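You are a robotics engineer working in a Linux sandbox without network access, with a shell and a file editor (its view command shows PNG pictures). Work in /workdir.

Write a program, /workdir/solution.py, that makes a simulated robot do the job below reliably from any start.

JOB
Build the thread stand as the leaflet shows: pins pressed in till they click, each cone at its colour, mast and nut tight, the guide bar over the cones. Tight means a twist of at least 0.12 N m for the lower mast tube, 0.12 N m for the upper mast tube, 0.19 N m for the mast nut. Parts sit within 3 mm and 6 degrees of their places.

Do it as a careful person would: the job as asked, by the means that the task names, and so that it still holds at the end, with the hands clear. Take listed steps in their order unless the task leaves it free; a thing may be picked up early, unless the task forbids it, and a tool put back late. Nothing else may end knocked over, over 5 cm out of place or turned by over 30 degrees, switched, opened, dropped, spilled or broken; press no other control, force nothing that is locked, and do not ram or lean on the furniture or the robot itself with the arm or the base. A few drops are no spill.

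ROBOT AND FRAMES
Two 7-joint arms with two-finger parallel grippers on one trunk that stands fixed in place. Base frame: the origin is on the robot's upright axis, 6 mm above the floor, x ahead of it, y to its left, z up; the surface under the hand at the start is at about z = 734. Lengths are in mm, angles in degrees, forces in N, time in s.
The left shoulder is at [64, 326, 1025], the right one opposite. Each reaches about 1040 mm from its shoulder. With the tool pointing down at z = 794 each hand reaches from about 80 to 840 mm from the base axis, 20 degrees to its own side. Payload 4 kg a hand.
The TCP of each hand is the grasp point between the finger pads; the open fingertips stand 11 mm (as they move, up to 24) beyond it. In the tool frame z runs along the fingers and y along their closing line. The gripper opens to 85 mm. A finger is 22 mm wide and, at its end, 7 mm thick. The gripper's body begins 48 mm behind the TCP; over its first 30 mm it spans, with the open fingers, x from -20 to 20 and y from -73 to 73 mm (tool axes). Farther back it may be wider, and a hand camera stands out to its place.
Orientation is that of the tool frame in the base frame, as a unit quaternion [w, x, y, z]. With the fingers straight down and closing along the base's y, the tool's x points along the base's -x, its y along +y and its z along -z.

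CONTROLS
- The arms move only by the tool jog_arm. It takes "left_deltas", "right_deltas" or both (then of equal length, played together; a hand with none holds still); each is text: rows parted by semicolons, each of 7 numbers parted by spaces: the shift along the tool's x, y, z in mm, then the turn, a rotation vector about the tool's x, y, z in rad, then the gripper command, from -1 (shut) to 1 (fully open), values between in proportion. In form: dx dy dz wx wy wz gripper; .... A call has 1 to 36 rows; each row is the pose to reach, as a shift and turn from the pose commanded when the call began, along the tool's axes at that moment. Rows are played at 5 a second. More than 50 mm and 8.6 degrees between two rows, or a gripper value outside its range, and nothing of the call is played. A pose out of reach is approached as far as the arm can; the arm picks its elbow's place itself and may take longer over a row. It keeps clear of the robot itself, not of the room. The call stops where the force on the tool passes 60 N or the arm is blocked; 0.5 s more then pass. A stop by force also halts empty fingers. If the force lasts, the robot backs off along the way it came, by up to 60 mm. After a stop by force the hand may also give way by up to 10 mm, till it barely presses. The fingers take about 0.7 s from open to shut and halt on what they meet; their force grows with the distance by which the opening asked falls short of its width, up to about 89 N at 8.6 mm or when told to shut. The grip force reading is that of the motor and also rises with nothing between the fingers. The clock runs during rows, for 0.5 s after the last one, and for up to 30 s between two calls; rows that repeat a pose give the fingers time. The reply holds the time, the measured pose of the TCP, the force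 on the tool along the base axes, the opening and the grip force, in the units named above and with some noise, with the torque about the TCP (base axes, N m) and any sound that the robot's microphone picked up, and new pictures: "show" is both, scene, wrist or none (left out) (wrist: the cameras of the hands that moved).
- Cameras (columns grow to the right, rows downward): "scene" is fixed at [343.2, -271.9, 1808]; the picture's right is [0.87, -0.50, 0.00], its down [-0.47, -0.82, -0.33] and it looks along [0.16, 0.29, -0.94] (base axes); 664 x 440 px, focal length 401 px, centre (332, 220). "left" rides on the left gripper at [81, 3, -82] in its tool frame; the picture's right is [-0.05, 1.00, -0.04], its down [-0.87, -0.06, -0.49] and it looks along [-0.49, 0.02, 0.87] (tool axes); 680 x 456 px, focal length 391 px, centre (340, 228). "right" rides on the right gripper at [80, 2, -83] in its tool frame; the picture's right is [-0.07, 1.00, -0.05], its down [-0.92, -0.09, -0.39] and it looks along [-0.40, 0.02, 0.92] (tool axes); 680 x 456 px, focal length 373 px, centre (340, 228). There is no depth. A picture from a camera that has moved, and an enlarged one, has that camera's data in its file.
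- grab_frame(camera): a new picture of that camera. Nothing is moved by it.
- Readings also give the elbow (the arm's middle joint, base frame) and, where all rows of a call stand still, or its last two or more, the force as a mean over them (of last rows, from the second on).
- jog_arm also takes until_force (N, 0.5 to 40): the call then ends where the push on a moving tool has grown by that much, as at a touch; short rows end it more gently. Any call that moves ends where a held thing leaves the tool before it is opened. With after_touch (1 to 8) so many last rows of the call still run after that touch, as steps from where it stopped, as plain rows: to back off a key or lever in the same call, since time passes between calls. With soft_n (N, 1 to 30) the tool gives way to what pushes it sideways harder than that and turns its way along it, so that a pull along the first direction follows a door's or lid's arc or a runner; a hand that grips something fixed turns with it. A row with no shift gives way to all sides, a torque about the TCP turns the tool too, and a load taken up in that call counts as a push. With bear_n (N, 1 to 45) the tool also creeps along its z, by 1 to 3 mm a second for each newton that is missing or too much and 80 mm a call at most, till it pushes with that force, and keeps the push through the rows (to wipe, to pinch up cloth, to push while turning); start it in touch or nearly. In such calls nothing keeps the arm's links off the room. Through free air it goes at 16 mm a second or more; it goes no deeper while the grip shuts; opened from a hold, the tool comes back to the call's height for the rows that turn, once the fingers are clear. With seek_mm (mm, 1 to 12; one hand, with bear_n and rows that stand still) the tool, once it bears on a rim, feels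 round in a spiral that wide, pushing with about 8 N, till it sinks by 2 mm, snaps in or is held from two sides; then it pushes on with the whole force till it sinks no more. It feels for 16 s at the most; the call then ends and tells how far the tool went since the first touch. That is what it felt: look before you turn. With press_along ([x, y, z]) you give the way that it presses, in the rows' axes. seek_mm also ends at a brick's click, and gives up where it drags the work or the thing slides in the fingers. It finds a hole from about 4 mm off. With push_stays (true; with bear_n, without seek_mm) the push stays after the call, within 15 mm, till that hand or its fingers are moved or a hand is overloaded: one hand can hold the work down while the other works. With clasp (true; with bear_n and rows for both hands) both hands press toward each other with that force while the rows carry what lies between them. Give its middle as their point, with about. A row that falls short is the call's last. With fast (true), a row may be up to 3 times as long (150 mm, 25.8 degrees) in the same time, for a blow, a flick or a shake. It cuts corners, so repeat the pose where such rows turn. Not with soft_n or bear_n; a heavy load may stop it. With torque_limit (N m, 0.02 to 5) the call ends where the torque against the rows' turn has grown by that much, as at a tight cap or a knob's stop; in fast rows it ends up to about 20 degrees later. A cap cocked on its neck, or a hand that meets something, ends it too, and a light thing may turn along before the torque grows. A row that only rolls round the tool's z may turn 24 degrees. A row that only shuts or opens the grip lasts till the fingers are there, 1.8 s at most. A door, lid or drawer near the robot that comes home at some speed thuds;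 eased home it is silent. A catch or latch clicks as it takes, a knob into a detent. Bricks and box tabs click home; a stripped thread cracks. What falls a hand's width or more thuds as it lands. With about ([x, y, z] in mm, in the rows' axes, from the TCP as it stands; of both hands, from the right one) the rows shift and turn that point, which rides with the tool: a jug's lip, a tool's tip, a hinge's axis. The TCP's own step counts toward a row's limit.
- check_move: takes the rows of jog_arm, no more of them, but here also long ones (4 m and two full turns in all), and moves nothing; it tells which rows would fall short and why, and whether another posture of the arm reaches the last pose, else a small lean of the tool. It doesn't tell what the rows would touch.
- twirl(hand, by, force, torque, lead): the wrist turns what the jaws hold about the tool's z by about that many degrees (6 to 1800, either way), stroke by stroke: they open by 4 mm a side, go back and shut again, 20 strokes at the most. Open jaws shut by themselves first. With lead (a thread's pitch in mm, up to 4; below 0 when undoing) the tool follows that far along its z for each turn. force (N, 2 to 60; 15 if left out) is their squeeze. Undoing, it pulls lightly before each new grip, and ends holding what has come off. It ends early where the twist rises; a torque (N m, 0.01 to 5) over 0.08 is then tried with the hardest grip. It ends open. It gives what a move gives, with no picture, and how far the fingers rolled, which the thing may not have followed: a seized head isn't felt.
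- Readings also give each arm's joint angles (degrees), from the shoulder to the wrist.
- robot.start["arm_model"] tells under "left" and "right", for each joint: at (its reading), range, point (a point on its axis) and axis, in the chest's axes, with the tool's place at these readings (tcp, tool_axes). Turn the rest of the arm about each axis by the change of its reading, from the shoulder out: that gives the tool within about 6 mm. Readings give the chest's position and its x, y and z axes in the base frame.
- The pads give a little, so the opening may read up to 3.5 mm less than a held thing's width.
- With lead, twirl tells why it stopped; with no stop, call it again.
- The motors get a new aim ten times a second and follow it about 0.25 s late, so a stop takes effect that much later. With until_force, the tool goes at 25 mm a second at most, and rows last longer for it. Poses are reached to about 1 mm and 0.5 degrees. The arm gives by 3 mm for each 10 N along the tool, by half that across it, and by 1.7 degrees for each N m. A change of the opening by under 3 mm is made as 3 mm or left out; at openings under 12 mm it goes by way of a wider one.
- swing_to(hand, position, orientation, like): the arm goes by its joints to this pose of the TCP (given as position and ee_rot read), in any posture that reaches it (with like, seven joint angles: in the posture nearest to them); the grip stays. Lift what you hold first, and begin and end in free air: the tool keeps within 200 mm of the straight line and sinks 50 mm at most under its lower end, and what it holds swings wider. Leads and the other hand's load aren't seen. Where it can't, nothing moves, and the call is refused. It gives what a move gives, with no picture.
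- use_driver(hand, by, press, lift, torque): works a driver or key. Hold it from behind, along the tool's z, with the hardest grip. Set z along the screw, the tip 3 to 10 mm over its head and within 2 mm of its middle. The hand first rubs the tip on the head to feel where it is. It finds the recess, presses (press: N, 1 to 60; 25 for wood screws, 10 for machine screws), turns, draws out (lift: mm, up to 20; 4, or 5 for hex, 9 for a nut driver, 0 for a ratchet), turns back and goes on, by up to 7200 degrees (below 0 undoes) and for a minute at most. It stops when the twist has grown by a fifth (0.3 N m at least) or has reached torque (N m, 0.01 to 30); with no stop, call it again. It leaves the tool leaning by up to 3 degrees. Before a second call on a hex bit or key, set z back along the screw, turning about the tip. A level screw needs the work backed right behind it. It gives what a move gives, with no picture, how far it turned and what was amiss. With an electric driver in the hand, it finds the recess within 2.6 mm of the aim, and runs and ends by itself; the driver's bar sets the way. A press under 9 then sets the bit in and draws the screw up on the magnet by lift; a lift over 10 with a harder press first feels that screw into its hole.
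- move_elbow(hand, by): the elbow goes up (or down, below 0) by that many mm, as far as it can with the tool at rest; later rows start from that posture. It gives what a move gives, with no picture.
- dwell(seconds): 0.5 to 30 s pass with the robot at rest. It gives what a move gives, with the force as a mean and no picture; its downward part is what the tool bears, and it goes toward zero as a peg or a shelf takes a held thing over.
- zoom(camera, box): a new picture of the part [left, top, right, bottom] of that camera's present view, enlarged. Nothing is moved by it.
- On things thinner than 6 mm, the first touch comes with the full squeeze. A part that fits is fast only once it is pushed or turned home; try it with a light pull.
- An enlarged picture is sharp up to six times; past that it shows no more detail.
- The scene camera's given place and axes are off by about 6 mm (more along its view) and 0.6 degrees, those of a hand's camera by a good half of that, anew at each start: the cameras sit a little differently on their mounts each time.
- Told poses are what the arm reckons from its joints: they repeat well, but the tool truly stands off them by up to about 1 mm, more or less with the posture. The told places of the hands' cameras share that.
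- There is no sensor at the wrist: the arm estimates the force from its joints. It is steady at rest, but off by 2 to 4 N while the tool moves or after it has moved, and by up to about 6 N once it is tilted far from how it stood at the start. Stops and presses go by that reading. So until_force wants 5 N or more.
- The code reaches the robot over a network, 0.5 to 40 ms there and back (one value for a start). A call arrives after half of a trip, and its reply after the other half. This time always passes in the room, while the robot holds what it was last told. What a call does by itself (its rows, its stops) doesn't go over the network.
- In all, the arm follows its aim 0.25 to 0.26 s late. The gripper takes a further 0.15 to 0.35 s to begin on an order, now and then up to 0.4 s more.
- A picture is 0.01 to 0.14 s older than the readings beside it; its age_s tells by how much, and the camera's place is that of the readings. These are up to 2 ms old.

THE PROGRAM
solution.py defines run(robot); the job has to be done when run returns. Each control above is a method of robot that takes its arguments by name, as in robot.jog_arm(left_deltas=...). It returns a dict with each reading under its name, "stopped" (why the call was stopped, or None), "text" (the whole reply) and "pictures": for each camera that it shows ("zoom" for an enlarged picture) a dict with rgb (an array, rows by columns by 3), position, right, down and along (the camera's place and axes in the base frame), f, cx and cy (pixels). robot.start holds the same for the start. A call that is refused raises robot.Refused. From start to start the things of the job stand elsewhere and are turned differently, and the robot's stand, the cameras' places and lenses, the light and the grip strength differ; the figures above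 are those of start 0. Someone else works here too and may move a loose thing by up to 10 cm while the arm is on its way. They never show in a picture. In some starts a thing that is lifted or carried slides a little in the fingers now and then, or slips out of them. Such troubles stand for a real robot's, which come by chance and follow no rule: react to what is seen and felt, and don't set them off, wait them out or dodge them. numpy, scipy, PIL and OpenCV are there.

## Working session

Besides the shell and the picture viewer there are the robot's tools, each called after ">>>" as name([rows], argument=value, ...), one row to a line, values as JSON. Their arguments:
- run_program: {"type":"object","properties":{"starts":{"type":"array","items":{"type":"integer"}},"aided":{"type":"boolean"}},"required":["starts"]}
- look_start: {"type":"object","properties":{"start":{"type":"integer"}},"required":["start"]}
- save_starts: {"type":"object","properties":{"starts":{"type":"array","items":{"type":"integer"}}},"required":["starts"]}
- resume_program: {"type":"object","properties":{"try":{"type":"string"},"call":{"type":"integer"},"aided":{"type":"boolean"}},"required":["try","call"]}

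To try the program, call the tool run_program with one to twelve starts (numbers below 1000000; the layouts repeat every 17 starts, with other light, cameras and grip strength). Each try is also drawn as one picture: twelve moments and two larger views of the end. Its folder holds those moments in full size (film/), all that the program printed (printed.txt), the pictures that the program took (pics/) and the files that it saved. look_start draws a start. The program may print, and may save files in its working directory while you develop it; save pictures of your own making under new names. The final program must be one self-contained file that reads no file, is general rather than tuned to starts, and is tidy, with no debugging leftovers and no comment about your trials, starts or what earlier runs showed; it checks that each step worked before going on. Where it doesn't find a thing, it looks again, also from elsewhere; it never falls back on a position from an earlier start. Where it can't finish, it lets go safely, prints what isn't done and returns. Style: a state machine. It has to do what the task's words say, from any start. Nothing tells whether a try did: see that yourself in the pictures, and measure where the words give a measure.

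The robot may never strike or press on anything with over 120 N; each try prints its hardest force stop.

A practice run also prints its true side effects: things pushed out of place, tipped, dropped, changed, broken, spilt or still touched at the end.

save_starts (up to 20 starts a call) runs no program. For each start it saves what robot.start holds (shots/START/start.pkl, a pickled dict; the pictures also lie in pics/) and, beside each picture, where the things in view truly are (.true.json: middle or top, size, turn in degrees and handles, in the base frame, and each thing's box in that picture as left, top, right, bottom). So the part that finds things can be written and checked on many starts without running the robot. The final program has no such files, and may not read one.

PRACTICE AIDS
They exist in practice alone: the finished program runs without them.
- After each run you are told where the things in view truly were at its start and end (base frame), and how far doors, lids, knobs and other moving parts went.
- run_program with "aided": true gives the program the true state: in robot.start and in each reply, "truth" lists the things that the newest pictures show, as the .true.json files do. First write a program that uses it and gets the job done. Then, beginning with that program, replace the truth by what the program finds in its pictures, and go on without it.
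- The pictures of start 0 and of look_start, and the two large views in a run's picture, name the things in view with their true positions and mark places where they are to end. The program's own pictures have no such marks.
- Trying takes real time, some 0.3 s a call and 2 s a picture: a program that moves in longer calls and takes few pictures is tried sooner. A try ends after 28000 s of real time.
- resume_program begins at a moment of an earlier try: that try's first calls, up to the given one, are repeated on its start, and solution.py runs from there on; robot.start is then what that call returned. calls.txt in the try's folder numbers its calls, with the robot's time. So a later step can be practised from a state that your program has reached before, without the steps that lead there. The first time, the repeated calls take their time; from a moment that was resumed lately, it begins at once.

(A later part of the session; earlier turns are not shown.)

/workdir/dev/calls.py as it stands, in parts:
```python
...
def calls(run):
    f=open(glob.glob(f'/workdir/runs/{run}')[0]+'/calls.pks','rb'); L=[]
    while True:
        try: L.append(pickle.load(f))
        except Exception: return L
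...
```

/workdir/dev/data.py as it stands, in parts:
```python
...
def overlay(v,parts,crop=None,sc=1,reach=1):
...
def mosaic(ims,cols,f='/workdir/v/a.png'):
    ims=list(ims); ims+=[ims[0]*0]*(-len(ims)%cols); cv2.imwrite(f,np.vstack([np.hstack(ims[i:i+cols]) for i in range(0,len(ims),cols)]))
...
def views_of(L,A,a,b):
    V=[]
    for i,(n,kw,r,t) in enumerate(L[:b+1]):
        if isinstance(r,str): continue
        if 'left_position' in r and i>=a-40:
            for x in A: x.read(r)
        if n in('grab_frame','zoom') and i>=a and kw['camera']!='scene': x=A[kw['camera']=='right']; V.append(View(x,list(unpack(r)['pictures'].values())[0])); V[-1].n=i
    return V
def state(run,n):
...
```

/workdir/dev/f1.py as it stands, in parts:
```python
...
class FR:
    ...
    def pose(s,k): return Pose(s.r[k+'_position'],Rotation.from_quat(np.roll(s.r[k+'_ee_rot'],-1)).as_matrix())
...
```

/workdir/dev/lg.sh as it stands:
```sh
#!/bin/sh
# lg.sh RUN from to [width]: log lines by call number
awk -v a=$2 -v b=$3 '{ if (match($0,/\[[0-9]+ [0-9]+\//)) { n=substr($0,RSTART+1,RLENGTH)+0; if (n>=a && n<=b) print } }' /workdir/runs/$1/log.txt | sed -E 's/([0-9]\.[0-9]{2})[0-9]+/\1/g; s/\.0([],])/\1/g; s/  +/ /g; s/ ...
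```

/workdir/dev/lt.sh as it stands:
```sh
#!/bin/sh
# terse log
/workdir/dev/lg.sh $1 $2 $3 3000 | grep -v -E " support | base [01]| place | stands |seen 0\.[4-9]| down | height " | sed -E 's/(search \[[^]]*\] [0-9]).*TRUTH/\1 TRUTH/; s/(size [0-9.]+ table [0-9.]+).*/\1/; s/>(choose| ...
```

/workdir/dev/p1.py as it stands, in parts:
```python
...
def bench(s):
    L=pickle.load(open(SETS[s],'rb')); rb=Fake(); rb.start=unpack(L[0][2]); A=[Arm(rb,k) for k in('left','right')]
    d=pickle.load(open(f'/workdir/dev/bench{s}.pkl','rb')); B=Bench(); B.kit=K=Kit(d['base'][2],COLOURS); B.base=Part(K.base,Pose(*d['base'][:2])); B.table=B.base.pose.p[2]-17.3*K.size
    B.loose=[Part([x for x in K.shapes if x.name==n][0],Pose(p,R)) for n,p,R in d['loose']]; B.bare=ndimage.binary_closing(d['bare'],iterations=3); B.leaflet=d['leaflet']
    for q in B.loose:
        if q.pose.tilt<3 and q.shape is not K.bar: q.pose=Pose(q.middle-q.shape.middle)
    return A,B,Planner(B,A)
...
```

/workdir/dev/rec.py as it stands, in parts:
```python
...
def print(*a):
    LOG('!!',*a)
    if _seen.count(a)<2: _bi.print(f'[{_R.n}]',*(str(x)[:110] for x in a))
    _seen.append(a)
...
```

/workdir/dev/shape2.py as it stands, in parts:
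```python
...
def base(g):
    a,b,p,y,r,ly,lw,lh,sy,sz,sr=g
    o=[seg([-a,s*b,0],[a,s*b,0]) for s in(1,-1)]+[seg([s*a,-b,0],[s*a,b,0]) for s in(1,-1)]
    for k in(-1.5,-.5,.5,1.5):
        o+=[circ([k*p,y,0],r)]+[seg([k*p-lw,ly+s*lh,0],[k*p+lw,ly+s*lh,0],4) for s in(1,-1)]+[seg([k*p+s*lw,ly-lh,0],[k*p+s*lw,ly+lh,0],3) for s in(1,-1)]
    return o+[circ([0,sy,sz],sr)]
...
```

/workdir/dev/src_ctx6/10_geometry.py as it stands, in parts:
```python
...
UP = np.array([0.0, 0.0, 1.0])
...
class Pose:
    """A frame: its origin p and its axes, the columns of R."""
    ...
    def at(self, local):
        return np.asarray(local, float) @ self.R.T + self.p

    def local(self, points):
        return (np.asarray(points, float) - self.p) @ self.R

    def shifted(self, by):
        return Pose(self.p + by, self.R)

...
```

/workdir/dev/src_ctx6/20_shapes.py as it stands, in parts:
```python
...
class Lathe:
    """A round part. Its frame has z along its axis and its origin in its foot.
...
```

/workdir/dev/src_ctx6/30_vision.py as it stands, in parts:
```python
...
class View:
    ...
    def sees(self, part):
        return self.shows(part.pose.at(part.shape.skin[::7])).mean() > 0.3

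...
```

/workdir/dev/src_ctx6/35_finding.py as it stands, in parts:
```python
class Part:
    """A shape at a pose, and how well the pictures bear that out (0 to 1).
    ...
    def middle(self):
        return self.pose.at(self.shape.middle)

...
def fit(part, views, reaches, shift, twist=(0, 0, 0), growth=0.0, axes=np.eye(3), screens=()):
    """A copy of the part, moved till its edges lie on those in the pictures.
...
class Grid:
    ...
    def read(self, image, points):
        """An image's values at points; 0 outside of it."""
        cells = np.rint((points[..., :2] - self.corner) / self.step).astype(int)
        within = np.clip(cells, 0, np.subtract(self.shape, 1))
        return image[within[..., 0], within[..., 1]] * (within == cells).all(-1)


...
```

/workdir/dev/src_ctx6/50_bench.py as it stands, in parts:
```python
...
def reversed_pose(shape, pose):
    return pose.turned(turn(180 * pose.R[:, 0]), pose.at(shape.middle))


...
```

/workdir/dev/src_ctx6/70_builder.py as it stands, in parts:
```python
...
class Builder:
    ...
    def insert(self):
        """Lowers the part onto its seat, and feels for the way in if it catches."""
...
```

```bash
cd /workdir && cat > /tmp/a.py <<'E'
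import sys; sys.path.insert(0,'dev')
from calls import calls
for run in ['024_start149','024_start137','024_start138']:
    L=calls(run); last={}
    print(run)
    for i,(n,kw,r,t) in enumerate(L):
        if isinstance(r,str): continue
        for x in r.get('truth') or []:
            if any(k in x['name'] for k in ('stand base','tube','nut','guide bar')) and 'board' not in x['name']:
                k=x['name']; v=(tuple(x['centre']),x['tilt'])
                if k not in last or max(abs(a-b) for a,b in zip(last[k][0],v[0]))>0.9:
                    if 'base' in k or v[0][2]>805: print(' ',i,k[:22],x['centre'],x['tilt'],x.get('size') if k not in last else '')
                    last[k]=v
        if run.endswith('149') and i>846: break
E
timeout 300 python3 /tmp/a.py | head -90
```

```text
024_start149
  0 thread stand base [596.0, 44.0, 756.0] 0 [256.0, 99.0, 27.0]
  0 upper mast tube [713.0, -97.0, 811.0] 0 [22.0, 22.0, 120.0]
  225 lower mast tube [581.0, 73.0, 840.0] 0 
  228 lower mast tube [581.0, 74.0, 826.0] 0 
  229 lower mast tube [581.0, 74.0, 815.0] 0 
  241 lower mast tube [581.0, 74.0, 812.0] 0 
  382 upper mast tube [718.0, -105.0, 811.0] 0 
  524 upper mast tube [718.0, -104.0, 811.0] 0 
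  526 upper mast tube [570.0, 50.0, 820.0] 3 
  527 upper mast tube [573.0, 52.0, 820.0] 1 
  528 upper mast tube [572.0, 51.0, 820.0] 0 
  529 upper mast tube [573.0, 52.0, 820.0] 1 
  530 upper mast tube [572.0, 51.0, 820.0] 0 
  653 upper mast tube [580.0, 63.0, 941.0] 0 
  656 upper mast tube [581.0, 75.0, 929.0] 0 
  657 upper mast tube [581.0, 74.0, 918.0] 0 
  667 upper mast tube [581.0, 74.0, 915.0] 0 
  704 thread guide bar [588.0, 64.0, 999.0] 0 
  707 thread guide bar [592.0, 54.0, 987.0] 1 
  708 thread guide bar [592.0, 53.0, 957.0] 0 
  708 upper mast tube [581.0, 75.0, 915.0] 0 
  710 thread guide bar [592.0, 53.0, 956.0] 3 
  710 upper mast tube [581.0, 74.0, 915.0] 0 
  784 thread guide bar [592.0, 53.0, 957.0] 0 
  787 thread guide bar [591.0, 53.0, 957.0] 0 
024_start137
  0 thread stand base [598.0, -135.0, 744.0] 0 [253.0, 98.0, 26.0]
  206 lower mast tube [582.0, -165.0, 829.0] 0 
  209 lower mast tube [582.0, -164.0, 815.0] 0 
  593 upper mast tube [587.0, -177.0, 927.0] 1 
  596 upper mast tube [581.0, -166.0, 917.0] 0 
  597 upper mast tube [581.0, -166.0, 911.0] 0 
  599 upper mast tube [582.0, -165.0, 906.0] 0 
  610 upper mast tube [582.0, -165.0, 903.0] 0 
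  611 upper mast tube [582.0, -165.0, 902.0] 0 
  648 thread guide bar [585.0, -137.0, 986.0] 0 
  651 thread guide bar [593.0, -144.0, 974.0] 1 
  652 thread guide bar [593.0, -144.0, 958.0] 1 
  653 thread guide bar [594.0, -144.0, 944.0] 0 
  655 thread guide bar [593.0, -144.0, 943.0] 3 
  718 mast nut [501.0, 11.0, 931.0] 35 
  746 mast nut [578.0, -154.0, 985.0] 0 
  749 mast nut [582.0, -167.0, 973.0] 1 
  750 thread guide bar [594.0, -143.0, 943.0] 3 
  750 mast nut [583.0, -167.0, 968.0] 2 
  752 thread guide bar [593.0, -143.0, 943.0] 3 
  752 mast nut [582.0, -165.0, 962.0] 0 
  753 mast nut [582.0, -165.0, 960.0] 0 
  754 thread guide bar [593.0, -144.0, 944.0] 0 
  754 mast nut [582.0, -165.0, 959.0] 0 
  755 thread guide bar [592.0, -143.0, 944.0] 0 
  756 thread guide bar [592.0, -144.0, 944.0] 0 
  757 thread guide bar [593.0, -144.0, 944.0] 0 
024_start138
  0 thread stand base [634.0, -195.0, 752.0] 0 [262.0, 101.0, 27.0]
  0 upper mast tube [572.0, -406.0, 809.0] 0 [22.0, 22.0, 123.0]
  574 lower mast tube [603.0, -181.0, 839.0] 1 
  577 lower mast tube [602.0, -183.0, 825.0] 0 
  578 lower mast tube [602.0, -182.0, 813.0] 0 
  579 lower mast tube [602.0, -182.0, 810.0] 0 
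  884 upper mast tube [573.0, -405.0, 809.0] 0 
  905 upper mast tube [603.0, -169.0, 942.0] 1 
  908 upper mast tube [601.0, -183.0, 929.0] 0 
  909 upper mast tube [602.0, -182.0, 918.0] 0 
  910 upper mast tube [602.0, -182.0, 916.0] 0 
  911 upper mast tube [602.0, -182.0, 915.0] 0 
  1007 thread guide bar [635.0, -196.0, 1001.0] 1 
  1010 thread guide bar [624.0, -191.0, 991.0] 1 
  1011 thread guide bar [625.0, -191.0, 959.0] 0 
  1012 thread guide bar [625.0, -190.0, 959.0] 0 
  1013 thread guide bar [625.0, -191.0, 957.0] 3 
  1052 thread guide bar [625.0, -190.0, 958.0] 3 
  1053 thread guide bar [625.0, -189.0, 959.0] 0 
  1056 thread guide bar [624.0, -191.0, 959.0] 0 
  1058 thread guide bar [625.0, -191.0, 959.0] 0 
```

```bash
cd /workdir && cat > /tmp/a.py <<'E'
exec(open('dev/data.py').read())
L=calls('024_start149'); b=state('024_start149',726); A=b.arms
V=views_of(L,A,727,744); print([v.n for v in V])
c=np.array([553,-165,757.])
ims=[overlay(v,[],(c,30),260) for v in V]
V2=views_of(L,A,828,842); c=np.array([581,74,970.])
ims+=[overlay(v,[],(c,30),260) for v in V2]
V3=views_of(L,A,793,793); ims+=[overlay(v,[],(c,30),260) for v in V3]
mosaic(ims,5)
E
timeout 300 python3 /tmp/a.py
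```

```text
[732, 735, 738, 741, 744]
```

View /workdir/v/a.png

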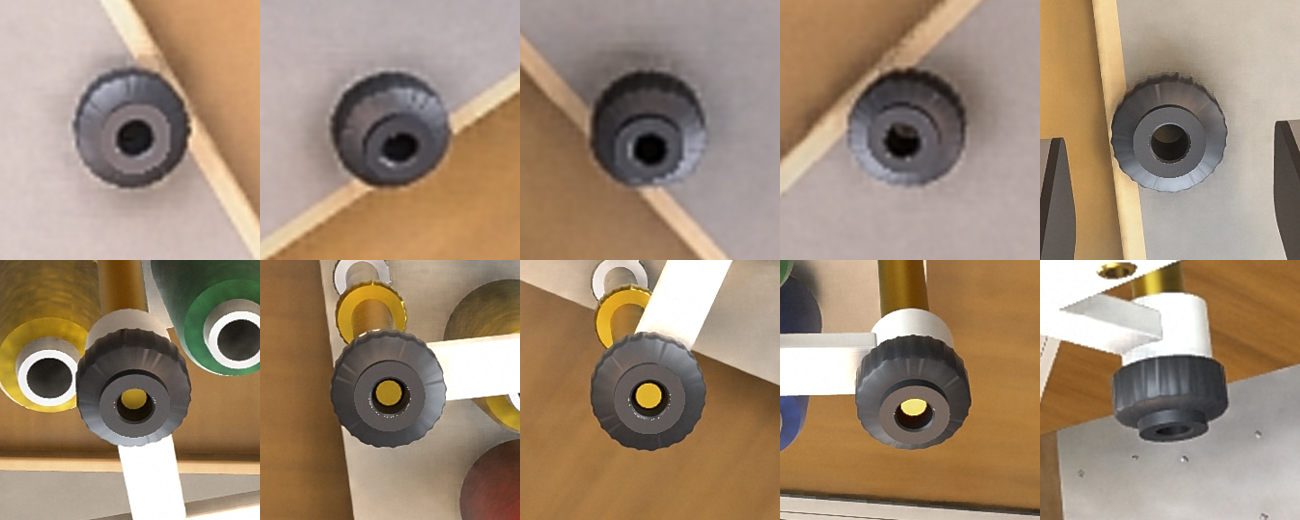

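```bash
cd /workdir; cat dev/fb.py dev/fb0.py dev/two.sh; cat dev/t8.py; ls dev
```

```text
# finder benchmark: fb.py shard [patterns]
exec(open('/workdir/dev/data.py').read())
def LOG(*a): pass
def fcase(f):
    run,n,sub,x=pickle.load(open(f,'rb')); b=state(run,n); V=views_of(sub,b.arms,0,len(sub))
    B=b.bench; B.__dict__.setdefault('suspects',[]); B.doubted=[]
    B.loose=[p for p in B.loose if not(p.shape is b.step.shape and (p.pose.tilt>25 or norm(p.middle-x['centre'])<9))]
    return b,B,V,x
if 'fb' in sys.argv[0]:
  for f in sorted(sum([glob.glob(f'/workdir/dev/cases/*{p}*') for p in sys.argv[2:] or ['']],[]))[int(sys.argv[1])::2]:
    b,B,V,x=fcase(f); t=time.time(); sh=b.step.shape
    B.check_parts(V,[p for p in B.loose if norm(p.middle[:2]-b.spot[:2])<110]); old=list(B.loose); C=[]; acc=B.accept
    B.accept=lambda c,*a:(C.extend(c),acc(c,*a))
    B.find_parts(V,around=b.spot[:2]); C=[p for p in B.loose if p not in old]+B.suspects if 'suspects' in Bench().__dict__ else sorted(C,key=lambda p:-p.score)
    C=[p for p in C if p.shape is sh]; near=lambda p:norm((p.middle-x['centre'])[:2])<(40 if sh is B.kit.bar else 25)
    g=[p for p in C if near(p)]; o=[p for p in C if not near(p)]
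    print(f[19:-4],sh.name[:9],(f'rank {C.index(g[0])} {g[0].score:.2f} err {(g[0].middle-x["centre"]).round().astype(int)} {g[0].pose.tilt-x["tilt"]:.0f}' if g else 'MISSED'),'| other',[(round(float(p.score),2),*p.middle.round().astype(int).tolist()) for p in o[:1]],len(o),'%.0fs'%(time.time()-t),flush=True)
# collects finder cases (search states with truth) from aided runs into dev/cases/
exec(open('/workdir/dev/data.py').read())
os.makedirs('/workdir/dev/cases',exist_ok=True)
KEY={'pin':'spool pin','cone holder':'holder','mast nut':'nut','guide bar':'guide bar'}
for pat in sys.argv[1:]:
  for d in sorted(glob.glob('/workdir/runs/'+pat)):
    run=d.split('/')[-1]; L=calls(run); S=sorted((int(f[-30:].split('state')[1][:4]),f) for f in glob.glob(d+'/state*.pkl')); last=[]
    for n,f in S:
        if 'search' not in f: continue
        m=min([k for k,_ in S if k>n]+[len(L)-1]); idx=[i for i in range(n+1,min(m,n+30)+1) if L[i][0]=='grab_frame'][:4]
        if len(idx)<3: continue
        b=state(run,n)
        if not b.step: continue
        sh=b.step.shape; key=KEY.get(sh.name,sh.name.split()[0]+(' th' if b.step.number==5 else ' mast'))
        T={tuple(x['centre']):x for i in idx for x in L[i][2].get('truth') or [] if key in x['name'] and 'board' not in x['name'] and norm(np.subtract(x['centre'],b.spot)[:2])<190}
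        T=[x for x in T.values() if x['tilt']>25 or all(norm(p.middle-x['centre'])>(30 if sh is b.bench.kit.bar else 8) for p in b.bench.parts())]
        T=[x for x in T if sum(y==x['centre'] for y in last)<2]
        if not T: continue
        x=min(T,key=lambda x:norm(np.subtract(x['centre'],b.spot)[:2])); last.append(x['centre'])
        sub=[(a,kw,r if i in idx or isinstance(r,str) else {**r,'pictures':{}},t) for i,(a,kw,r,t) in enumerate(L) if n-8<=i<=idx[-1] and (i in idx or a not in('grab_frame','zoom'))]
        pickle.dump((run,n,sub,x),open(f'/workdir/dev/cases/{run[:3]}_{run[9:]}_{n:04d}.pkl','wb')); print(run,n,x['name'],x['centre'],x['tilt'])
#!/bin/sh
# two.sh script args: both shards
s=$1; shift
timeout 560 python3 $s 0 "$@" > /tmp/s0.txt 2>&1 &
timeout 560 python3 $s 1 "$@" > /tmp/s1.txt 2>&1; wait; cat /tmp/s0.txt /tmp/s1.txt
exec(open('/workdir/dev/data.py').read())
sel=[int(a) for a in sys.argv[2:]] or [s for s in sorted(SETS) if s not in(2,18)]
for s in sel[int(sys.argv[1])::2]:
    A,V,T,pts=load(s); DBG=[]; t=time.time()
    b=find_base(V,WORK_AREA,1.0,range(716,770,8)); col=read_labels(V,b); B=Bench(b,col); L=find_leaflet(pts,B.table)
    o=f'{s} base {b.score:.2f} {time.time()-t:.0f}s {"" if col==COLOURS else col}'; DBG=[]
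    refine_calibration(A,V,[B.base])
    B.map_table(V); B.find(V,WORK_AREA)
    for sh,m,t1,F in DBG:
        key={'pin':'spool pin','mast nut':'nut'}.get(sh.name,sh.name.replace(' cone',' thread cone')); tr=[x for x in T if key in x['name']]
        o+=f" |{sh.name.replace('cone h','h').replace('mast n','n')[:3]}{'' if m=='stands' else '-'+m}"+(f' {t1:.0f}s' if t1>8 else '')
        for q in F:
            ok=min([norm(q.middle-x['centre']) for x in tr]+[99])<(16 if sh is B.bar else 6)
            if q in B.loose or q.score>.24: o+=' %s%d%s%s'%('' if ok else 'x',q.score*100,'' if q.pose.tilt<4 else '@%d'%q.pose.tilt,'!' if (q in B.loose)!=ok else '')
    refine_calibration(A,V,[B.base]+B.loose)
    print(o,'missing',16-len(B.loose),'%.0fs'%(time.time()-t),flush=True)
    pickle.dump(dict(base=(B.base.pose.p,B.base.pose.R,B.size),loose=[(q.shape.name,q.pose.p,q.pose.R) for q in B.loose],bare=B.bare,leaflet=L,cal=[(a.lens_error,a.joint_error) for a in A]),open(f'/workdir/dev/bench{s}.pkl','wb'))
ba.py
bench17.pkl
bench19.pkl
bench20.pkl
bench21.pkl
bench22.pkl
bench23.pkl
bench24.pkl
bench25.pkl
bench26.pkl
bench27.pkl
bench28.pkl
bench29.pkl
bench30.pkl
bench31.pkl
bench32.pkl
bench35.pkl
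build.sh
cal0.py
cal008.pkl
calls.py
cases
ct.py
data.py
e1.py
e2.py
e3.py
e4.py
e5.py
e6.py
e7.py
e8.py
ed.py
f1.py
fb.py
fb0.py
fing.py
lg.sh
lib0.py
lib1.py
lt.py
lt.sh
mc.py
mont.py
p1.py
par.sh
rec.py
s1.py
shape.py
shape1.py
shape2.py
src_ctx4
src_ctx5
src_ctx6
summ.py
t1.py
t10.py
t2.py
t3.py
t4.py
t5.py
t6.py
t7.py
t8.py
t9.py
tile.py
track.py
two.sh
u1.py
u15.pkl
u2.py
u3.py
u4.py
u5.py
vis0.py
x1.py
x2.py
```

```bash
cd /workdir && cat > dev/n1.py <<'E'
exec(open('dev/data.py').read())
def both(sh,pose,V,free=True):
    out=[]
    for p in (pose,reversed_pose(sh,pose).shifted(pose.axis*4.3)):
        f=fit(Part(sh,p),V,(2,3,2,1.5,1,1),(2,2,2),(2,2,2)) if free else fit(Part(sh,p),V,(3,2,1,.7,.7),(2,2,.05),(.02,.02,1))
        out.append('%.2f z%.1f'%(f.score,f.middle[2]-b.bench.table))
    return out
for run in sorted(glob.glob('runs/02[2-4]*'))[int(sys.argv[1])::2]:
    run=run[5:]; L=calls(run)
    ns=sorted(int(f.split('state')[1][:4]) for f in glob.glob(f'runs/{run}/state*'))
    b=state(run,ns[0]); A=b.arms; sh=b.bench.kit.nut
    nut=[p for p in b.bench.loose if p.shape is sh]
    if not nut: print(run,'no nut'); continue
    V=[v for v in views_of(L,A,0,ns[0]) if v.sees(nut[0])]
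    print(run,len(V),both(sh,nut[0].pose,V),both(sh,nut[0].pose,V[:4]))
    if run=='024_start149':
        b=state(run,741); sh=b.bench.kit.nut; nut=b.bench.loose[0]; V=views_of(L,b.arms,727,744)
        print(' flipped',both(sh,nut.pose,V[:4]),both(sh,nut.pose,V[4:],0))
        b=state(run,715); sh=b.bench.kit.nut; nut=b.bench.loose[0]; V=views_of(L,b.arms,719,720); print(' upright zoom',both(sh,nut.pose,V,0))
E
timeout 500 dev/two.sh dev/n1.py
```

```text
022_start121 7 ['0.65 z15.8', '0.49 z20.1'] ['0.64 z15.6', '0.51 z19.9']
022_start130 14 ['0.77 z16.0', '0.55 z20.1'] ['0.78 z15.9', '0.57 z19.7']
023_start124 6 ['0.72 z16.9', '0.50 z21.2'] ['0.68 z16.9', '0.48 z21.1']
023_start130 13 ['0.78 z16.8', '0.55 z20.9'] ['0.78 z16.5', '0.57 z20.3']
024_start137 9 ['0.76 z16.4', '0.54 z20.5'] ['0.73 z16.6', '0.53 z20.5']
024_start149 13 ['0.81 z13.9', '0.55 z18.2'] ['0.82 z14.4', '0.59 z18.6']
 flipped ['0.63 z11.0', '0.64 z15.2'] ['0.43 z11.0', '0.50 z15.3']
 upright zoom ['0.61 z15.5', '0.40 z19.8']
022_start124 6 ['0.71 z15.6', '0.50 z19.8'] ['0.68 z15.6', '0.48 z19.8']
022_start140 11 ['0.76 z15.0', '0.56 z19.0'] ['0.79 z14.7', '0.58 z18.5']
023_start129 12 ['0.76 z14.2', '0.52 z18.4'] ['0.76 z13.6', '0.56 z17.4']
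023_start140 11 ['0.74 z15.2', '0.54 z19.3'] ['0.78 z15.0', '0.57 z18.9']
024_start138 8 ['0.76 z15.7', '0.54 z19.9'] ['0.72 z15.8', '0.51 z19.8']
024_start150 10 ['0.57 z15.7', '0.43 z20.0'] ['0.62 z15.8', '0.47 z19.7']
```

```bash
cd /workdir && cat > /tmp/a.py <<'E'
exec(open('dev/data.py').read())
run='024_start149'; L=calls(run); b=state(run,741); nut=b.bench.loose[0]; s=b.bench.kit.size
V=views_of(L,b.arms,727,744); V2=views_of(L,b.arms,828,842)+views_of(L,b.arms,793,793)
for r in (7.4,7.7,8.0,8.3,8.9):
  for z1 in (4.3,):
    sh=Lathe('n',[(4.2,0),(r,0),(r,z1),(13.1,z1),(13.1,13.6),(4.2,13.6)],'black',s,(3,11.5)); o=[]
    for c,W in ((nut.middle,V[:4]),(nut.middle,V[4:]),(np.array([581.4,74.8,968.1]),V2)):
        pose=Pose(c-sh.middle)
        o.append(['%.2f'%fit(Part(sh,p),W,(2,3,2,1.5,1,1),(2,2,2),(2,2,2)).score for p in (pose,reversed_pose(sh,pose).shifted(UP*4.3))])
    print(r,z1,o)
E
timeout 300 python3 /tmp/a.py
```

```text
7.4 4.3 [['0.63', '0.66'], ['0.47', '0.55'], ['0.63', '0.71']]
7.7 4.3 [['0.63', '0.66'], ['0.47', '0.59'], ['0.64', '0.74']]
8.0 4.3 [['0.63', '0.67'], ['0.47', '0.61'], ['0.64', '0.76']]
8.3 4.3 [['0.63', '0.67'], ['0.47', '0.63'], ['0.64', '0.75']]
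8.9 4.3 [['0.63', '0.64'], ['0.47', '0.58'], ['0.64', '0.71']]
```

```bash
cd /workdir && cat dev/mc.py; dev/lt.sh 024_start138 76 470 190 | grep -v -E "width|held|tighten|twirl" | head -100
```

```text
# Monte Carlo of fallen parts through the planner: mc.py shard seconds [shape words]
exec(open('/workdir/dev/p1.py').read())
rng=np.random.default_rng(int(sys.argv[1])); T0=time.time(); stat=collections.defaultdict(list); names=sys.argv[3:]
S=[s for s in sorted(SETS) if s not in(2,18)]
def case(seed):
    rng=np.random.default_rng(seed); s=S[rng.integers(len(S))]; A,B,P=bench(s)
    if s in(27,28,31): B.base.pose=B.base.pose.shifted(P.drag()[1])
    K=B.kit; num=rng.choice([2,2,3,4,4,5,5,6,7,8]); c=[x for x in K.steps if x.number==num]; st=c[rng.integers(len(c))]
    if names and not any(st.shape.name.endswith(n) for n in names): return
    for x in K.steps:
        if x is st: break
        x.done=True; B.loose.remove([q for q in B.loose if q.shape is x.shape][0])
    part=[q for q in B.loose if q.shape is st.shape][0]; sh=st.shape; tree=cKDTree(np.vstack([B.leaflet]+[q.skin for q in B.parts(part)]))
    for _ in range(500):
        xy=np.r_[B.seat(st).p[:2]+rng.normal(0,55,2),0]
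        tilt=3.7 if sh is K.bar else sh.lying_tilt if sh.slim else rng.choice([0,90,180]) if sh is K.nut else rng.choice([0,sh.lying_tilt,sh.lying_tilt,sh.lying_tilt])
        on=(abs(B.base.pose.local(xy)[:2])<K.base.half).all()
        if sh is K.bar and on: lev=B.base.pose.p[2]+93*K.size
        else: lev=B.base.pose.p[2] if on else B.table+(0 if WORK_AREA.read(B.bare,xy) else 8.7)
        part.pose=sh.rest(tilt,rng.uniform(0,360),lev).shifted(xy)
        if not on and (abs(B.base.pose.local(part.skin)[:,:2])<K.base.half).all(1).any(): continue
        if sh is not K.bar and any(map(part.overlaps,B.parts(part))): continue
        if cKDTree(B.leaflet[:,:2]).query(part.middle[:2])[0]<10: continue
        if tree.query(part.skin)[0].min()>2 or (sh is K.bar and on): break
    return s,A,B,P,st,part,on
if __name__=='__main__' and 'mc' in sys.argv[0]:
  seed=int(sys.argv[1])
  while time.time()-T0<float(sys.argv[2]):
    seed+=2; c=case(seed)
    if not c: continue
    s,A,B,P,st,part,on=c; t=time.time(); o=f'seed {seed} L{s} {st.shape.name} on={on} loc={B.base.pose.local(part.middle).round()} tilt {part.pose.tilt:.0f} az {wrap(azimuth(part.pose.axis)-azimuth(B.base.pose.R[:,0])):.0f} reach {min(norm((part.middle-a.shoulder)[:2]) for a in A):.0f}:'; ok=False
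    for k in range(4):
        gs=P.grasps(part); g=P.transfer(gs,B.seat(st))
        if g: o+=f' seat {g.cost:.1f}'; ok=True; break
        g,stage=P.way_round(part,B.seat(st))
        if not g: o+=f' FAIL grasps={len(gs)}'; break
        o+=f" stage@{stage.tilt:.0f} {g.cost:.1f} {g.rough}"; part.pose=stage
    stat[st.shape.name.split()[-1]].append((ok,k,time.time()-t))
    if not ok: print(o,'%.0fs'%(time.time()-t),flush=True)
  for k,v in stat.items(): v=np.array(v,float); print(k,len(v),'ok %.2f stages %.2f t %.1f max %.0f'%(*v.mean(0),v[:,2].max()))
#84 HEARD thud
#98 lies pin [([622, -188, 761], 93, 0.4), ([622, -188, 761], 93, 0.38)]
#98 search [ 621.6 -254.1 758.2] 4 TRUTH [('spool pin', [690, 36, 786], 0), ('spool pin', [623, -188, 762], 93)]
>inspect #110 INSPECT pin [ 622.3 -188.2 761. ] 0.40 -> 0.65 0.64 [ 0.4 -0.1 0. ] 93
#110 PLAN pin right 7.10 [ 617. -201.4 784.6] lean 34.36 urg 1 None
#120 !! Setback: the base is not where it was
#158 BEAR [-0. 0.4 10.2]
#159 SEEK [-3.5 -1.8 3.6]
>press #161 press 22 60 57 snap [-2.4 -1.8 -0.4] [3, -0.9, 20]
#166 VERIFY pin 0.60 [-0.7 -0.5 -0.2] 1.32 -0.00 True
#166 PLAN pin left 2.51 [689.6 99. 819.7] lean 27.00 urg 0 None
#194 lies pin [([618, -19, 744], 93, 0.27), ([428, -231, 752], 93, 0.21)]
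#194 search [ 634.8 -226.6 757.7] 4 TRUTH [('spool pin', [630, -221, 791], 20)]
>inspect #212 INSPECT pin [618.3 -18.8 743.6] 0.27 -> 0.27 0.24 [-0.9 -0.6 0.1] 93
#228 INSPECT pin [ 428.2 -231.5 752.3] 0.21 -> 0.12 0.18 [ 5.9 47.6 -8.7] 93
#240 INSPECT pin [ 638. -230.5 785.4] 0.21 -> 0.33 0.33 [0.9 2.4 1.7] 4
#240 PLAN pin right 0.78 [ 640.7 -227.7 817.2] lean 3.60 urg 1 None
#243 seen 0.20 0.18 0.21 [-0.9 -0.7 0. ]
#243 !! Setback: the pin is not where it was
#255 lies pin [([622, -24, 752], 93, 0.27), ([622, -19, 744], 93, 0.27)]
#255 search [ 638.9 -228.2 757.7] 4 TRUTH [('spool pin', [630, -221, 791], 20)]
#336 lies pin [([572, -411, 787], 2, 0.32), ([355, -650, 795], 0, 0.24)]
#336 size 1.00 table 737.65
>inspect #348 INSPECT pin [ 355.1 -649.8 795.4] 0.24 -> 0.03 0.03 [-0.6 -0.1 0.3] 0
#360 INSPECT pin [ 638.9 -230.2 786.7] 0.20 -> 0.34 0.34 [0.1 2.2 0.4] 4
#360 PLAN pin right 0.88 [ 640.8 -227.3 817.2] lean 3.67 urg 1 None
#363 seen 0.28 0.23 0.20 [-1.5 0.1 0. ]
#365 !! Setback: the pin is not between the fingers
#378 lies pin [([625, -193, 761], 93, 0.45), ([625, -193, 761], 93, 0.44)]
#378 search [ 637.6 -227.9 757.7] 4 TRUTH [('spool pin', [630, -221, 791], 20)]
>inspect #378 PLAN pin right 7.20 [ 620.1 -177. 783.4] lean 43.97 urg 1 None
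>press #393 press 22 52 59 snap [ 1.9 -0.7 0.3] [1.7, 0.1, 17.1]
#398 VERIFY pin 0.65 [-0.1 0.1 -0.1] 0.31 -0.04 True
#398 PLAN pin left 2.07 [688.2 135.8 819.7] lean 27.00 urg 0 None
#408 HEARD thud
#426 lies pin [([657, -177, 761], 93, 0.41), ([657, -177, 761], 93, 0.41)]
#426 search [ 659.5 -167.8 757.7] 4 TRUTH [('spool pin', [657, -177, 762], 93)]
>inspect #438 INSPECT pin [ 657.1 -177.1 760.9] 0.41 -> 0.65 0.64 [ 0.4 -0.2 -0. ] 93
#438 PLAN pin right 15.39 [ 648.1 -214.3 782.9] lean 33.00 urg 1 None
#462 lies pin [([654, -185, 761], 93, 0.38), ([654, -185, 761], 93, 0.38)]
#462 search [ 647. -213.1 757.7] 4 TRUTH [('spool pin', [655, -184, 762], 93)]
```

```bash
cd /workdir && dev/lg.sh 024_start138 110 160 170 | head -20; python3 dev/calls.py 024_start138 76 86 | cut -c1-200; python3 dev/calls.py 024_start138 172 180| cut -c1-200; cat > /tmp/a.py <<'E'
exec(open('dev/data.py').read())
run='024_start138'; L=calls(run); b=state(run,240); A=b.arms
V=views_of(L,A,229,243); c=np.array([633,-224,785.])
ims=[overlay(v,[],(c,60),260) for v in V][:5]
V=views_of(L,A,119,120); ims+=[cv2.resize(v.rgb[...,::-1],(260,260)) for v in V]
V=views_of(L,A,366,378); ims+=[overlay(v,[],(c,70),260) for v in V][:3]
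mosaic(ims,5)
E
timeout 300 python3 /tmp/a.py
```

```text
>inspect #110 INSPECT pin [ 622.3 -188.2 761. ] 0.40 -> 0.65 0.64 [ 0.4 -0.1 0. ] 93
>choose #110 PLAN pin right 7.10 [ 617. -201.4 784.6] lean 34.36 urg 1 None
>approach #114 seen 0.58 0.52 0.40 [-0.2 0.8 0. ]
>take #115 down True [-0. -0.7 -0.3]
#116 width 7.50 7.63 [-32.9 2.5 46.6]
>carry #116 place 2.28 [ 616.5 -267.1 796.8] 60.08 (633.09, 87.34, -139.40)
>align #120 base 0.00 [ 634.5 -194.9 755.1] anchor base 0.00 [0. 0. 0.]
#120 !! Setback: the base is not where it was
>recover >find_base >recover >carry #148 place 2.38 [ 616.6 -267.1 796.8] 60.08 (633.23, 87.37, -139.39)
>align #155 base 0.00 [ 634.6 -195. 755.1] anchor base 0.78 [ 0.3 -0.8 -0.2]
#155 held 0.22 0.18 [ 0.9 -0.1 0.8] 0.60 off [-0.7 -0.8 27.7] 7.50
>insert #157 height [-0. -0.1 10.4]
#158 BEAR [-0. 0.4 10.2]
#159 SEEK [-3.5 -1.8 3.6]
77 jog_a l 6 {'fast': True} t98 p 487.6 235.8 1167.6 | j -42 10 -32 89 -36 78 -93 | F 1 0 -2 | w 85.2  
79 jog_a r 22 {'fast': False} t103 p 687.1 31.8 876.3 | j 19 56 -28 58 28 54 -15 | F -0 0 -2 | w 19.2  
80 zoom r
81 jog_a r 20 {'until_force': 8} t107 p 686.5 33.9 817.9 | j 19 60 -27 60 31 48 -18 | F -2 0 0 | w 19.2  
82 jog_a r 1  t108 p 686.6 33.8 818.0 | j 19 60 -27 60 31 48 -18 | F -2 0 0 | w 7.5  
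84 jog_a r 20 {'fast': False} t112 p 621.6 -253.9 959.9 | j -24 36 -43 86 20 51 18 | F -1 2 -0 | w 0.0 stopped in row 12 (right hand): the held thing left the tool; the commanded pose is now th thud
85 jog_a r 1  t112 p 621.6 -253.9 959.8 | j -24 36 -43 86 20 51 18 | F -0 1 -1 | w 0.0  
86 jog_a r 1  t113 p 621.6 -253.8 959.8 | j -24 36 -43 86 20 51 18 | F -0 1 -1 | w 10.8  
172 jog_a l 20 {'until_force': 8} t241 p 689.4 99.6 819.7 | j 40 52 21 79 7 34 -55 | F -0 -1 2 | w 18.9  
173 jog_a l 1  t242 p 689.2 99.1 819.9 | j 40 52 21 79 7 34 -55 | F 0 -1 1 | w 7.5  
175 jog_a l 21 {'fast': False} t247 p 635.2 -226.3 843.9 | j 44 60 -3 51 7 42 -7 | F -0 -2 -0 | w 0.8  
176 grab_frame l
177 zoom r
178 jog_a l 5 {'fast': False} t247 p 635.2 -226.5 843.0 | j 44 60 -3 51 7 42 -7 | F -0 -2 -0 | w 0.0 stopped in row 1 (left hand): the held thing left the tool; the commanded pose is now the  
179 jog_a l 1  t248 p 635.1 -226.5 842.8 | j 44 60 -3 51 7 42 -7 | F -0 -2 -0 | w 0.0  
180 jog_a l 1  t249 p 635.1 -226.5 842.8 | j 44 60 -3 51 7 42 -7 | F -0 -2 0 | w 10.8  
```

View /workdir/v/a.png

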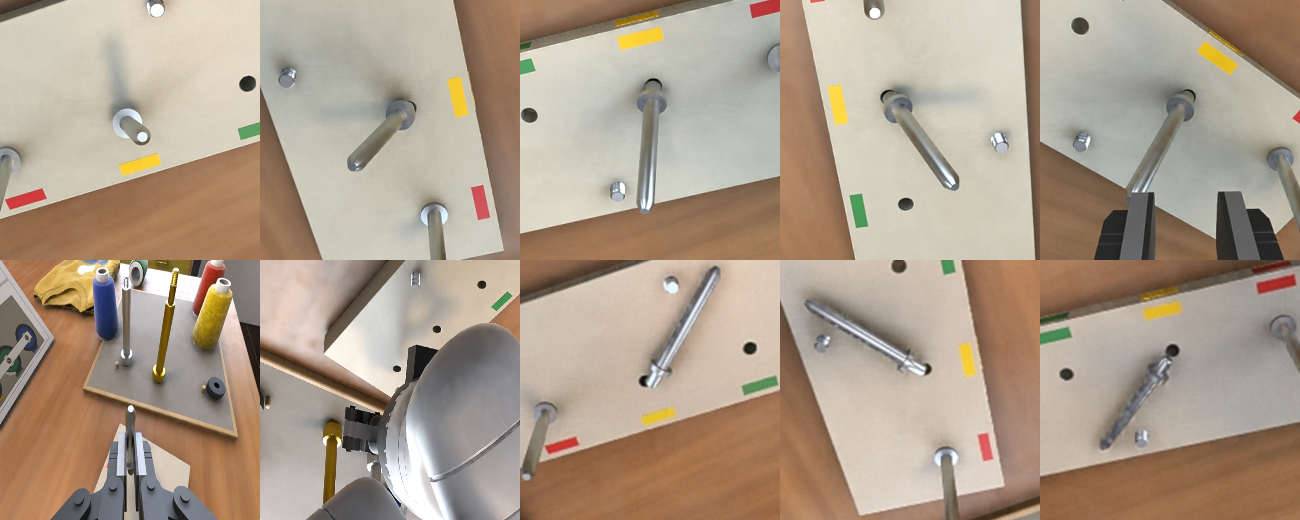

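```bash
cd /workdir && dev/lt.sh 024_start138 440 1100 170 | grep -E "HEARD|Setback|INSPECT|PLAN.*(urg 1|\]$)|TRUTH|put" | head -60; echo; dev/lt.sh 024_start150 470 560 170 | head -30
```

```text
#448 !! Setback: the right arm stopped in row 4 (right hand): the held thing left the tool; the commanded pose is now the measured one
#462 search [ 647. -213.1 757.7] 4 TRUTH [('spool pin', [655, -184, 762], 93)]
>inspect #474 INSPECT pin [ 654.2 -184.9 760.9] 0.38 -> 0.67 0.65 [ 0.9 -0.1 0. ] 93
#474 PLAN pin right 4.46 [ 652.6 -185.3 783.5] lean 12.15 urg 1 [576.3 -82. 745.6]
>put_down #482 put [ 0.2 -0.1 -0.4]
#496 search [537.2 -86.1 757.7] 4 TRUTH [('spool pin', [538, -85, 762], 94), ('spool pin', [538, -85, 744], 93)]
>inspect #508 INSPECT pin [537.9 -84.8 743.5] 0.34 -> 0.60 0.55 [-0.3 0.1 0. ] 93
#673 !! Setback: the right arm INJECTED DROP of the blue cone
#687 search [ 680.2 -328.9 757.7] 4 TRUTH [('blue threa', [678, -495, 790], 0)]
>inspect #687 PLAN blue cone right 1.66 [ 618.1 -369.9 779.8] lean 13.01 urg 1 [580.6 -82. 764.8]
>put_down #697 put [ 0.4 -0.3 0.9]
#719 search [541.6 -80.7 757.7] 4 TRUTH []
#737 PLAN green cone right 6.07 [ 604.9 -718.3 770.1] lean 26.35 urg 0 [ 730. -306. 737.7]
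#746 !! Setback: the right arm INJECTED DROP of the green cone
#760 search [ 665.5 -521.4 757.7] 4 TRUTH [('green thre', [608, -711, 760], 95)]
>inspect #760 PLAN green cone right 3.43 [ 772.3 -514. 769.5] lean 10.34 urg 0 [ 516.7 -118.9 764.7]
>put_down #770 put [-0.2 0.3 0.2]
#788 search [547.3 -67.4 757.7] 4 TRUTH []
#817 !! Setback: the right arm INJECTED DROP of the yellow cone
#831 search [ 639.1 -231.9 757.7] 4 TRUTH [('yellow thr', [469, -484, 790], 0)]
#847 HEARD thud
#847 !! Setback: the right arm stopped in row 7 (right hand): the held thing left the tool; the commanded pose is now the measured one
#861 search [ 469.8 -531.5 757.7] 4 TRUTH [('red thread', [450, -564, 790], 0)]
#884 !! Setback: the right arm INJECTED DROP of the upper mast tube
#898 search [ 574.5 -381.7 757.7] 4 TRUTH []
#920 PLAN guide bar left 2.57 [773.8 114.9 775.2] lean 18.98 urg 0 [573.6 -66. 738.3]
#929 !! Setback: the left arm INJECTED DROP of the guide bar
#943 search [677. 40.9 757.7] 4 TRUTH [('thread gui', [782, 113, 755], 0), ('thread gui', [769, 40, 755], 0)]
>inspect #943 PLAN guide bar left 2.52 [761.9 44.5 774.8] lean 19.01 urg 0 [573.6 -66. 738.3]
>put_down #951 put [-3.1 -1. 1. ]
#975 search [535.8 -67.3 757.7] 4 TRUTH [('thread gui', [544, -68, 745], 4)]
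#984 !! Setback: the right arm stopped in row 5 (right hand): the held thing left the tool; the commanded pose is now the measured one
#1000 search [516.8 -36.8 757.7] 4 TRUTH [('thread gui', [531, -38, 745], 4)]
#1025 !! Setback: the right arm INJECTED DROP of the mast nut
#1039 search [ 492.7 -367.4 757.7] 4 TRUTH []

#471 width 12.80 12.79 [-24.3 -0.5 92.2]
#473 !! Setback: the right arm INJECTED DROP of the upper mast tube
#489 lies upper mast tube [([631, 3, 774], 93, 0.42), ([628, 4, 774], 93, 0.32)]
#489 search [600.3 26.3 768.9] 4 TRUTH [('upper mast', [631, 3, 774], 93)]
>inspect #501 INSPECT upper mast tube [631.4 2.6 774.3] 0.42 -> 0.63 0.59 [-0. -0.2 -0.5] 93
#501 !! Setback: the upper mast tube can't be taken by either hand
#513 lies upper mast tube [([631, 2, 774], 93, 0.44), ([631, 3, 774], 94, 0.37)]
#513 search [631.4 2.5 768.9] 4 TRUTH []
>inspect #513 !! Setback: the upper mast tube can't be taken by either hand
#525 lies upper mast tube [([631, 2, 774], 93, 0.47), ([631, 2, 774], 93, 0.46)]
#525 search [631.3 2.4 768.9] 4 TRUTH []
>inspect #525 !! Setback: the upper mast tube can't be taken by either hand
#537 lies upper mast tube [([631, 2, 774], 93, 0.46), ([631, 2, 774], 94, 0.39)]
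#537 search [631.3 2.4 768.9] 4 TRUTH []
>inspect #537 !! Setback: the upper mast tube can't be taken by either hand
#549 lies upper mast tube [([631, 2, 774], 93, 0.44), ([631, 2, 774], 94, 0.38)]
#549 search [631.4 2.3 768.9] 4 TRUTH []
>inspect #549 !! Setback: the upper mast tube can't be taken by either hand
```

```bash
cd /workdir && cat > /tmp/a.py <<'E'
exec(open('dev/data.py').read())
run='024_start150'; L=calls(run); b=state(run,489); A=b.arms
V=views_of(L,A,476,489); c=np.array([631,3,785.])
ims=[overlay(v,[],(c,130),330) for v in V][:4]
mosaic(ims,4)
B=b.bench; p=[q for q in B.loose+B.suspects if q.shape is B.kit.upper][0]; print(B.base.pose.local([p.pose.p,p.pose.at(UP*122)]))
E
timeout 300 python3 /tmp/a.py; cat dev/p1.py
```

```text
[[ -9.53 -54.77  11.73]
 [ 31.69  59.89   5.72]]
exec(open('/workdir/dev/data.py').read())
def bench(s):
    L=pickle.load(open(SETS[s],'rb')); rb=Fake(); rb.start=unpack(L[0][2]); A=[Arm(rb,k) for k in('left','right')]
    d=pickle.load(open(f'/workdir/dev/bench{s}.pkl','rb')); B=Bench(); B.kit=K=Kit(d['base'][2],COLOURS); B.base=Part(K.base,Pose(*d['base'][:2])); B.table=B.base.pose.p[2]-17.3*K.size
    B.loose=[Part([x for x in K.shapes if x.name==n][0],Pose(p,R)) for n,p,R in d['loose']]; B.bare=ndimage.binary_closing(d['bare'],iterations=3); B.leaflet=d['leaflet']
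    for q in B.loose:
        if q.pose.tilt<3 and q.shape is not K.bar: q.pose=Pose(q.middle-q.shape.middle)
    return A,B,Planner(B,A)
if __name__=='__main__' and 'p1' in sys.argv[0]:
  sel=[int(a) for a in sys.argv[2:]] or [s for s in sorted(SETS) if s not in(2,18)]
  for s in sel[int(sys.argv[1])::2]:
    A,B,P=bench(s); o=f'{s}:'; t=time.time()
    if s in(27,28): B.base.pose=B.base.pose.shifted([-50,20,0])
    while any(not x.done for x in B.kit.steps):
        st=min((x for x in B.kit.steps if not x.done),key=lambda x:(x.number,-norm((B.base.pose*x.seat).p-A[x.number==5].shoulder)))
        goal=B.base.pose*st.seat; parts=[q for q in B.loose if q.shape is st.shape]
        g=P.transfer(P.all_grasps(parts),goal); direct=bool(g)
        if not g:
            try: g,goal=P.way_round(parts[0],goal)
            except Setback: o+=f' {st.shape.name} FAIL'; st.done=True; B.loose.remove(parts[0]); continue
        ld=Part(st.shape,g.pose.inverse()*g.part.pose); ob=B.obstacles(g.part); c,pl=P.placing(g.arm,ld,g.width,goal,ob,g.pose)
        bx=hand_boxes(g.width+LEEWAY)
        o+=f' {st.shape.name.replace("cone h","h").replace("mast n","n")[:2]}{g.arm.side[0].upper()}{g.cost:.1f}'+(f'({180-g.pose.tilt:.0f},{180-pl.tilt:.0f};{gaps(g.pose.local(ob),bx).min():.0f},{gaps(pl.local(ob),bx).min():.0f})' if g.cost>1 else '')+('' if direct else f'>STAGE{goal.p.round()}@{goal.tilt:.0f}')
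        if direct: st.done=True; B.loose.remove(g.part)
        else: g.part.pose=goal
    print(o,'%.0fs'%(time.time()-t),flush=True)
```

View /workdir/v/a.png

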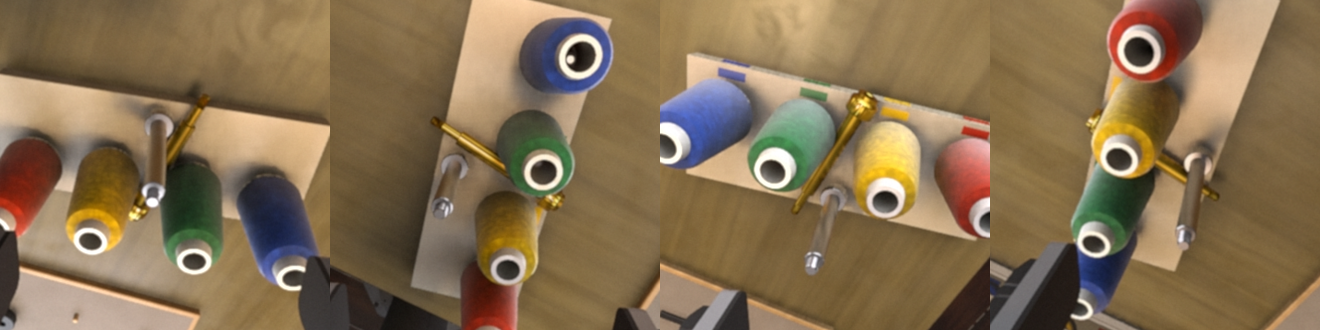

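```bash
cd /workdir && for r in 024_start137 024_start138 024_start149 024_start150; do echo $r; dev/lg.sh $r 0 2000 400 | grep -E "tighten|twirl" | sed -E 's/.*#([0-9]+) twirl ([0-9]+)[^ ]* ([0-9]+) (....).*/#\1 tw\2\4/; s/.*tighten ([0-9.]+) \[[^,]*, [^,]*, ([^]]*)\] (....).*/[\1 \2 \3]/; s/ ?None//' | tr '\n' ' '; echo; done; cat dev/x2.py; grep -l crack runs/*/log.txt
```

```text
024_start137
#211 tw1030 #212 tw245the  #213 tw2the  [4.46 0 stop] #610 tw1030 #611 tw245the  #612 tw2the  [2.97 0.15 stop] #752 tw820 #753 tw720 #754 tw450the  #755 tw2the  [7.84 0.21 stop] 
024_start138
#579 tw850 #580 tw69the  #581 tw1the  [9.18 0.16] [9.74 0.08] [9.65 0.09] #910 tw790 #911 tw144the  #912 tw2the  [9.25 0.13] [9.52 0.11] [9.62 0.11] #1051 tw1000 #1052 tw710 #1053 tw219the  #1054 tw1the  [9.04 0.27] [9.16 0.35] [9.58 0.43] 
024_start149
#241 tw980 #242 tw69the  #243 tw2the  [9.25 0.2] [9.77 0.19] [9.87 0.14] #667 tw1020 #668 tw22the  [9.02 0.03] [9.75 0.04] [9.41 0.09] #767 tw970 #768 tw305 [9.81 -0.05] [9.48 -0.06] [9.46 -0.08] #784 tw545the  #785 tw2the  [8.88 0.27] [9.08 0.47] [9.51 0.67] 
024_start150
#257 tw980 #258 tw71the  #259 tw2the  [9.09 0.33] [9.40 0.31] [9.72 0.31] 

# data collection: skip steps that fail
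MOST_SURVEYS=2
def _due2(s):
    st=[x for x in s.kit.steps if not x.done and x.tries<6+(x.number>5)*2 and not(x.tries and _state[0]=='choose' and not any(p.shape is x.shape for p in s.loose) and not setattr(x,'tries',9))]
    return [x for x in st if x.number==st[0].number]
Bench.due=_due2
```

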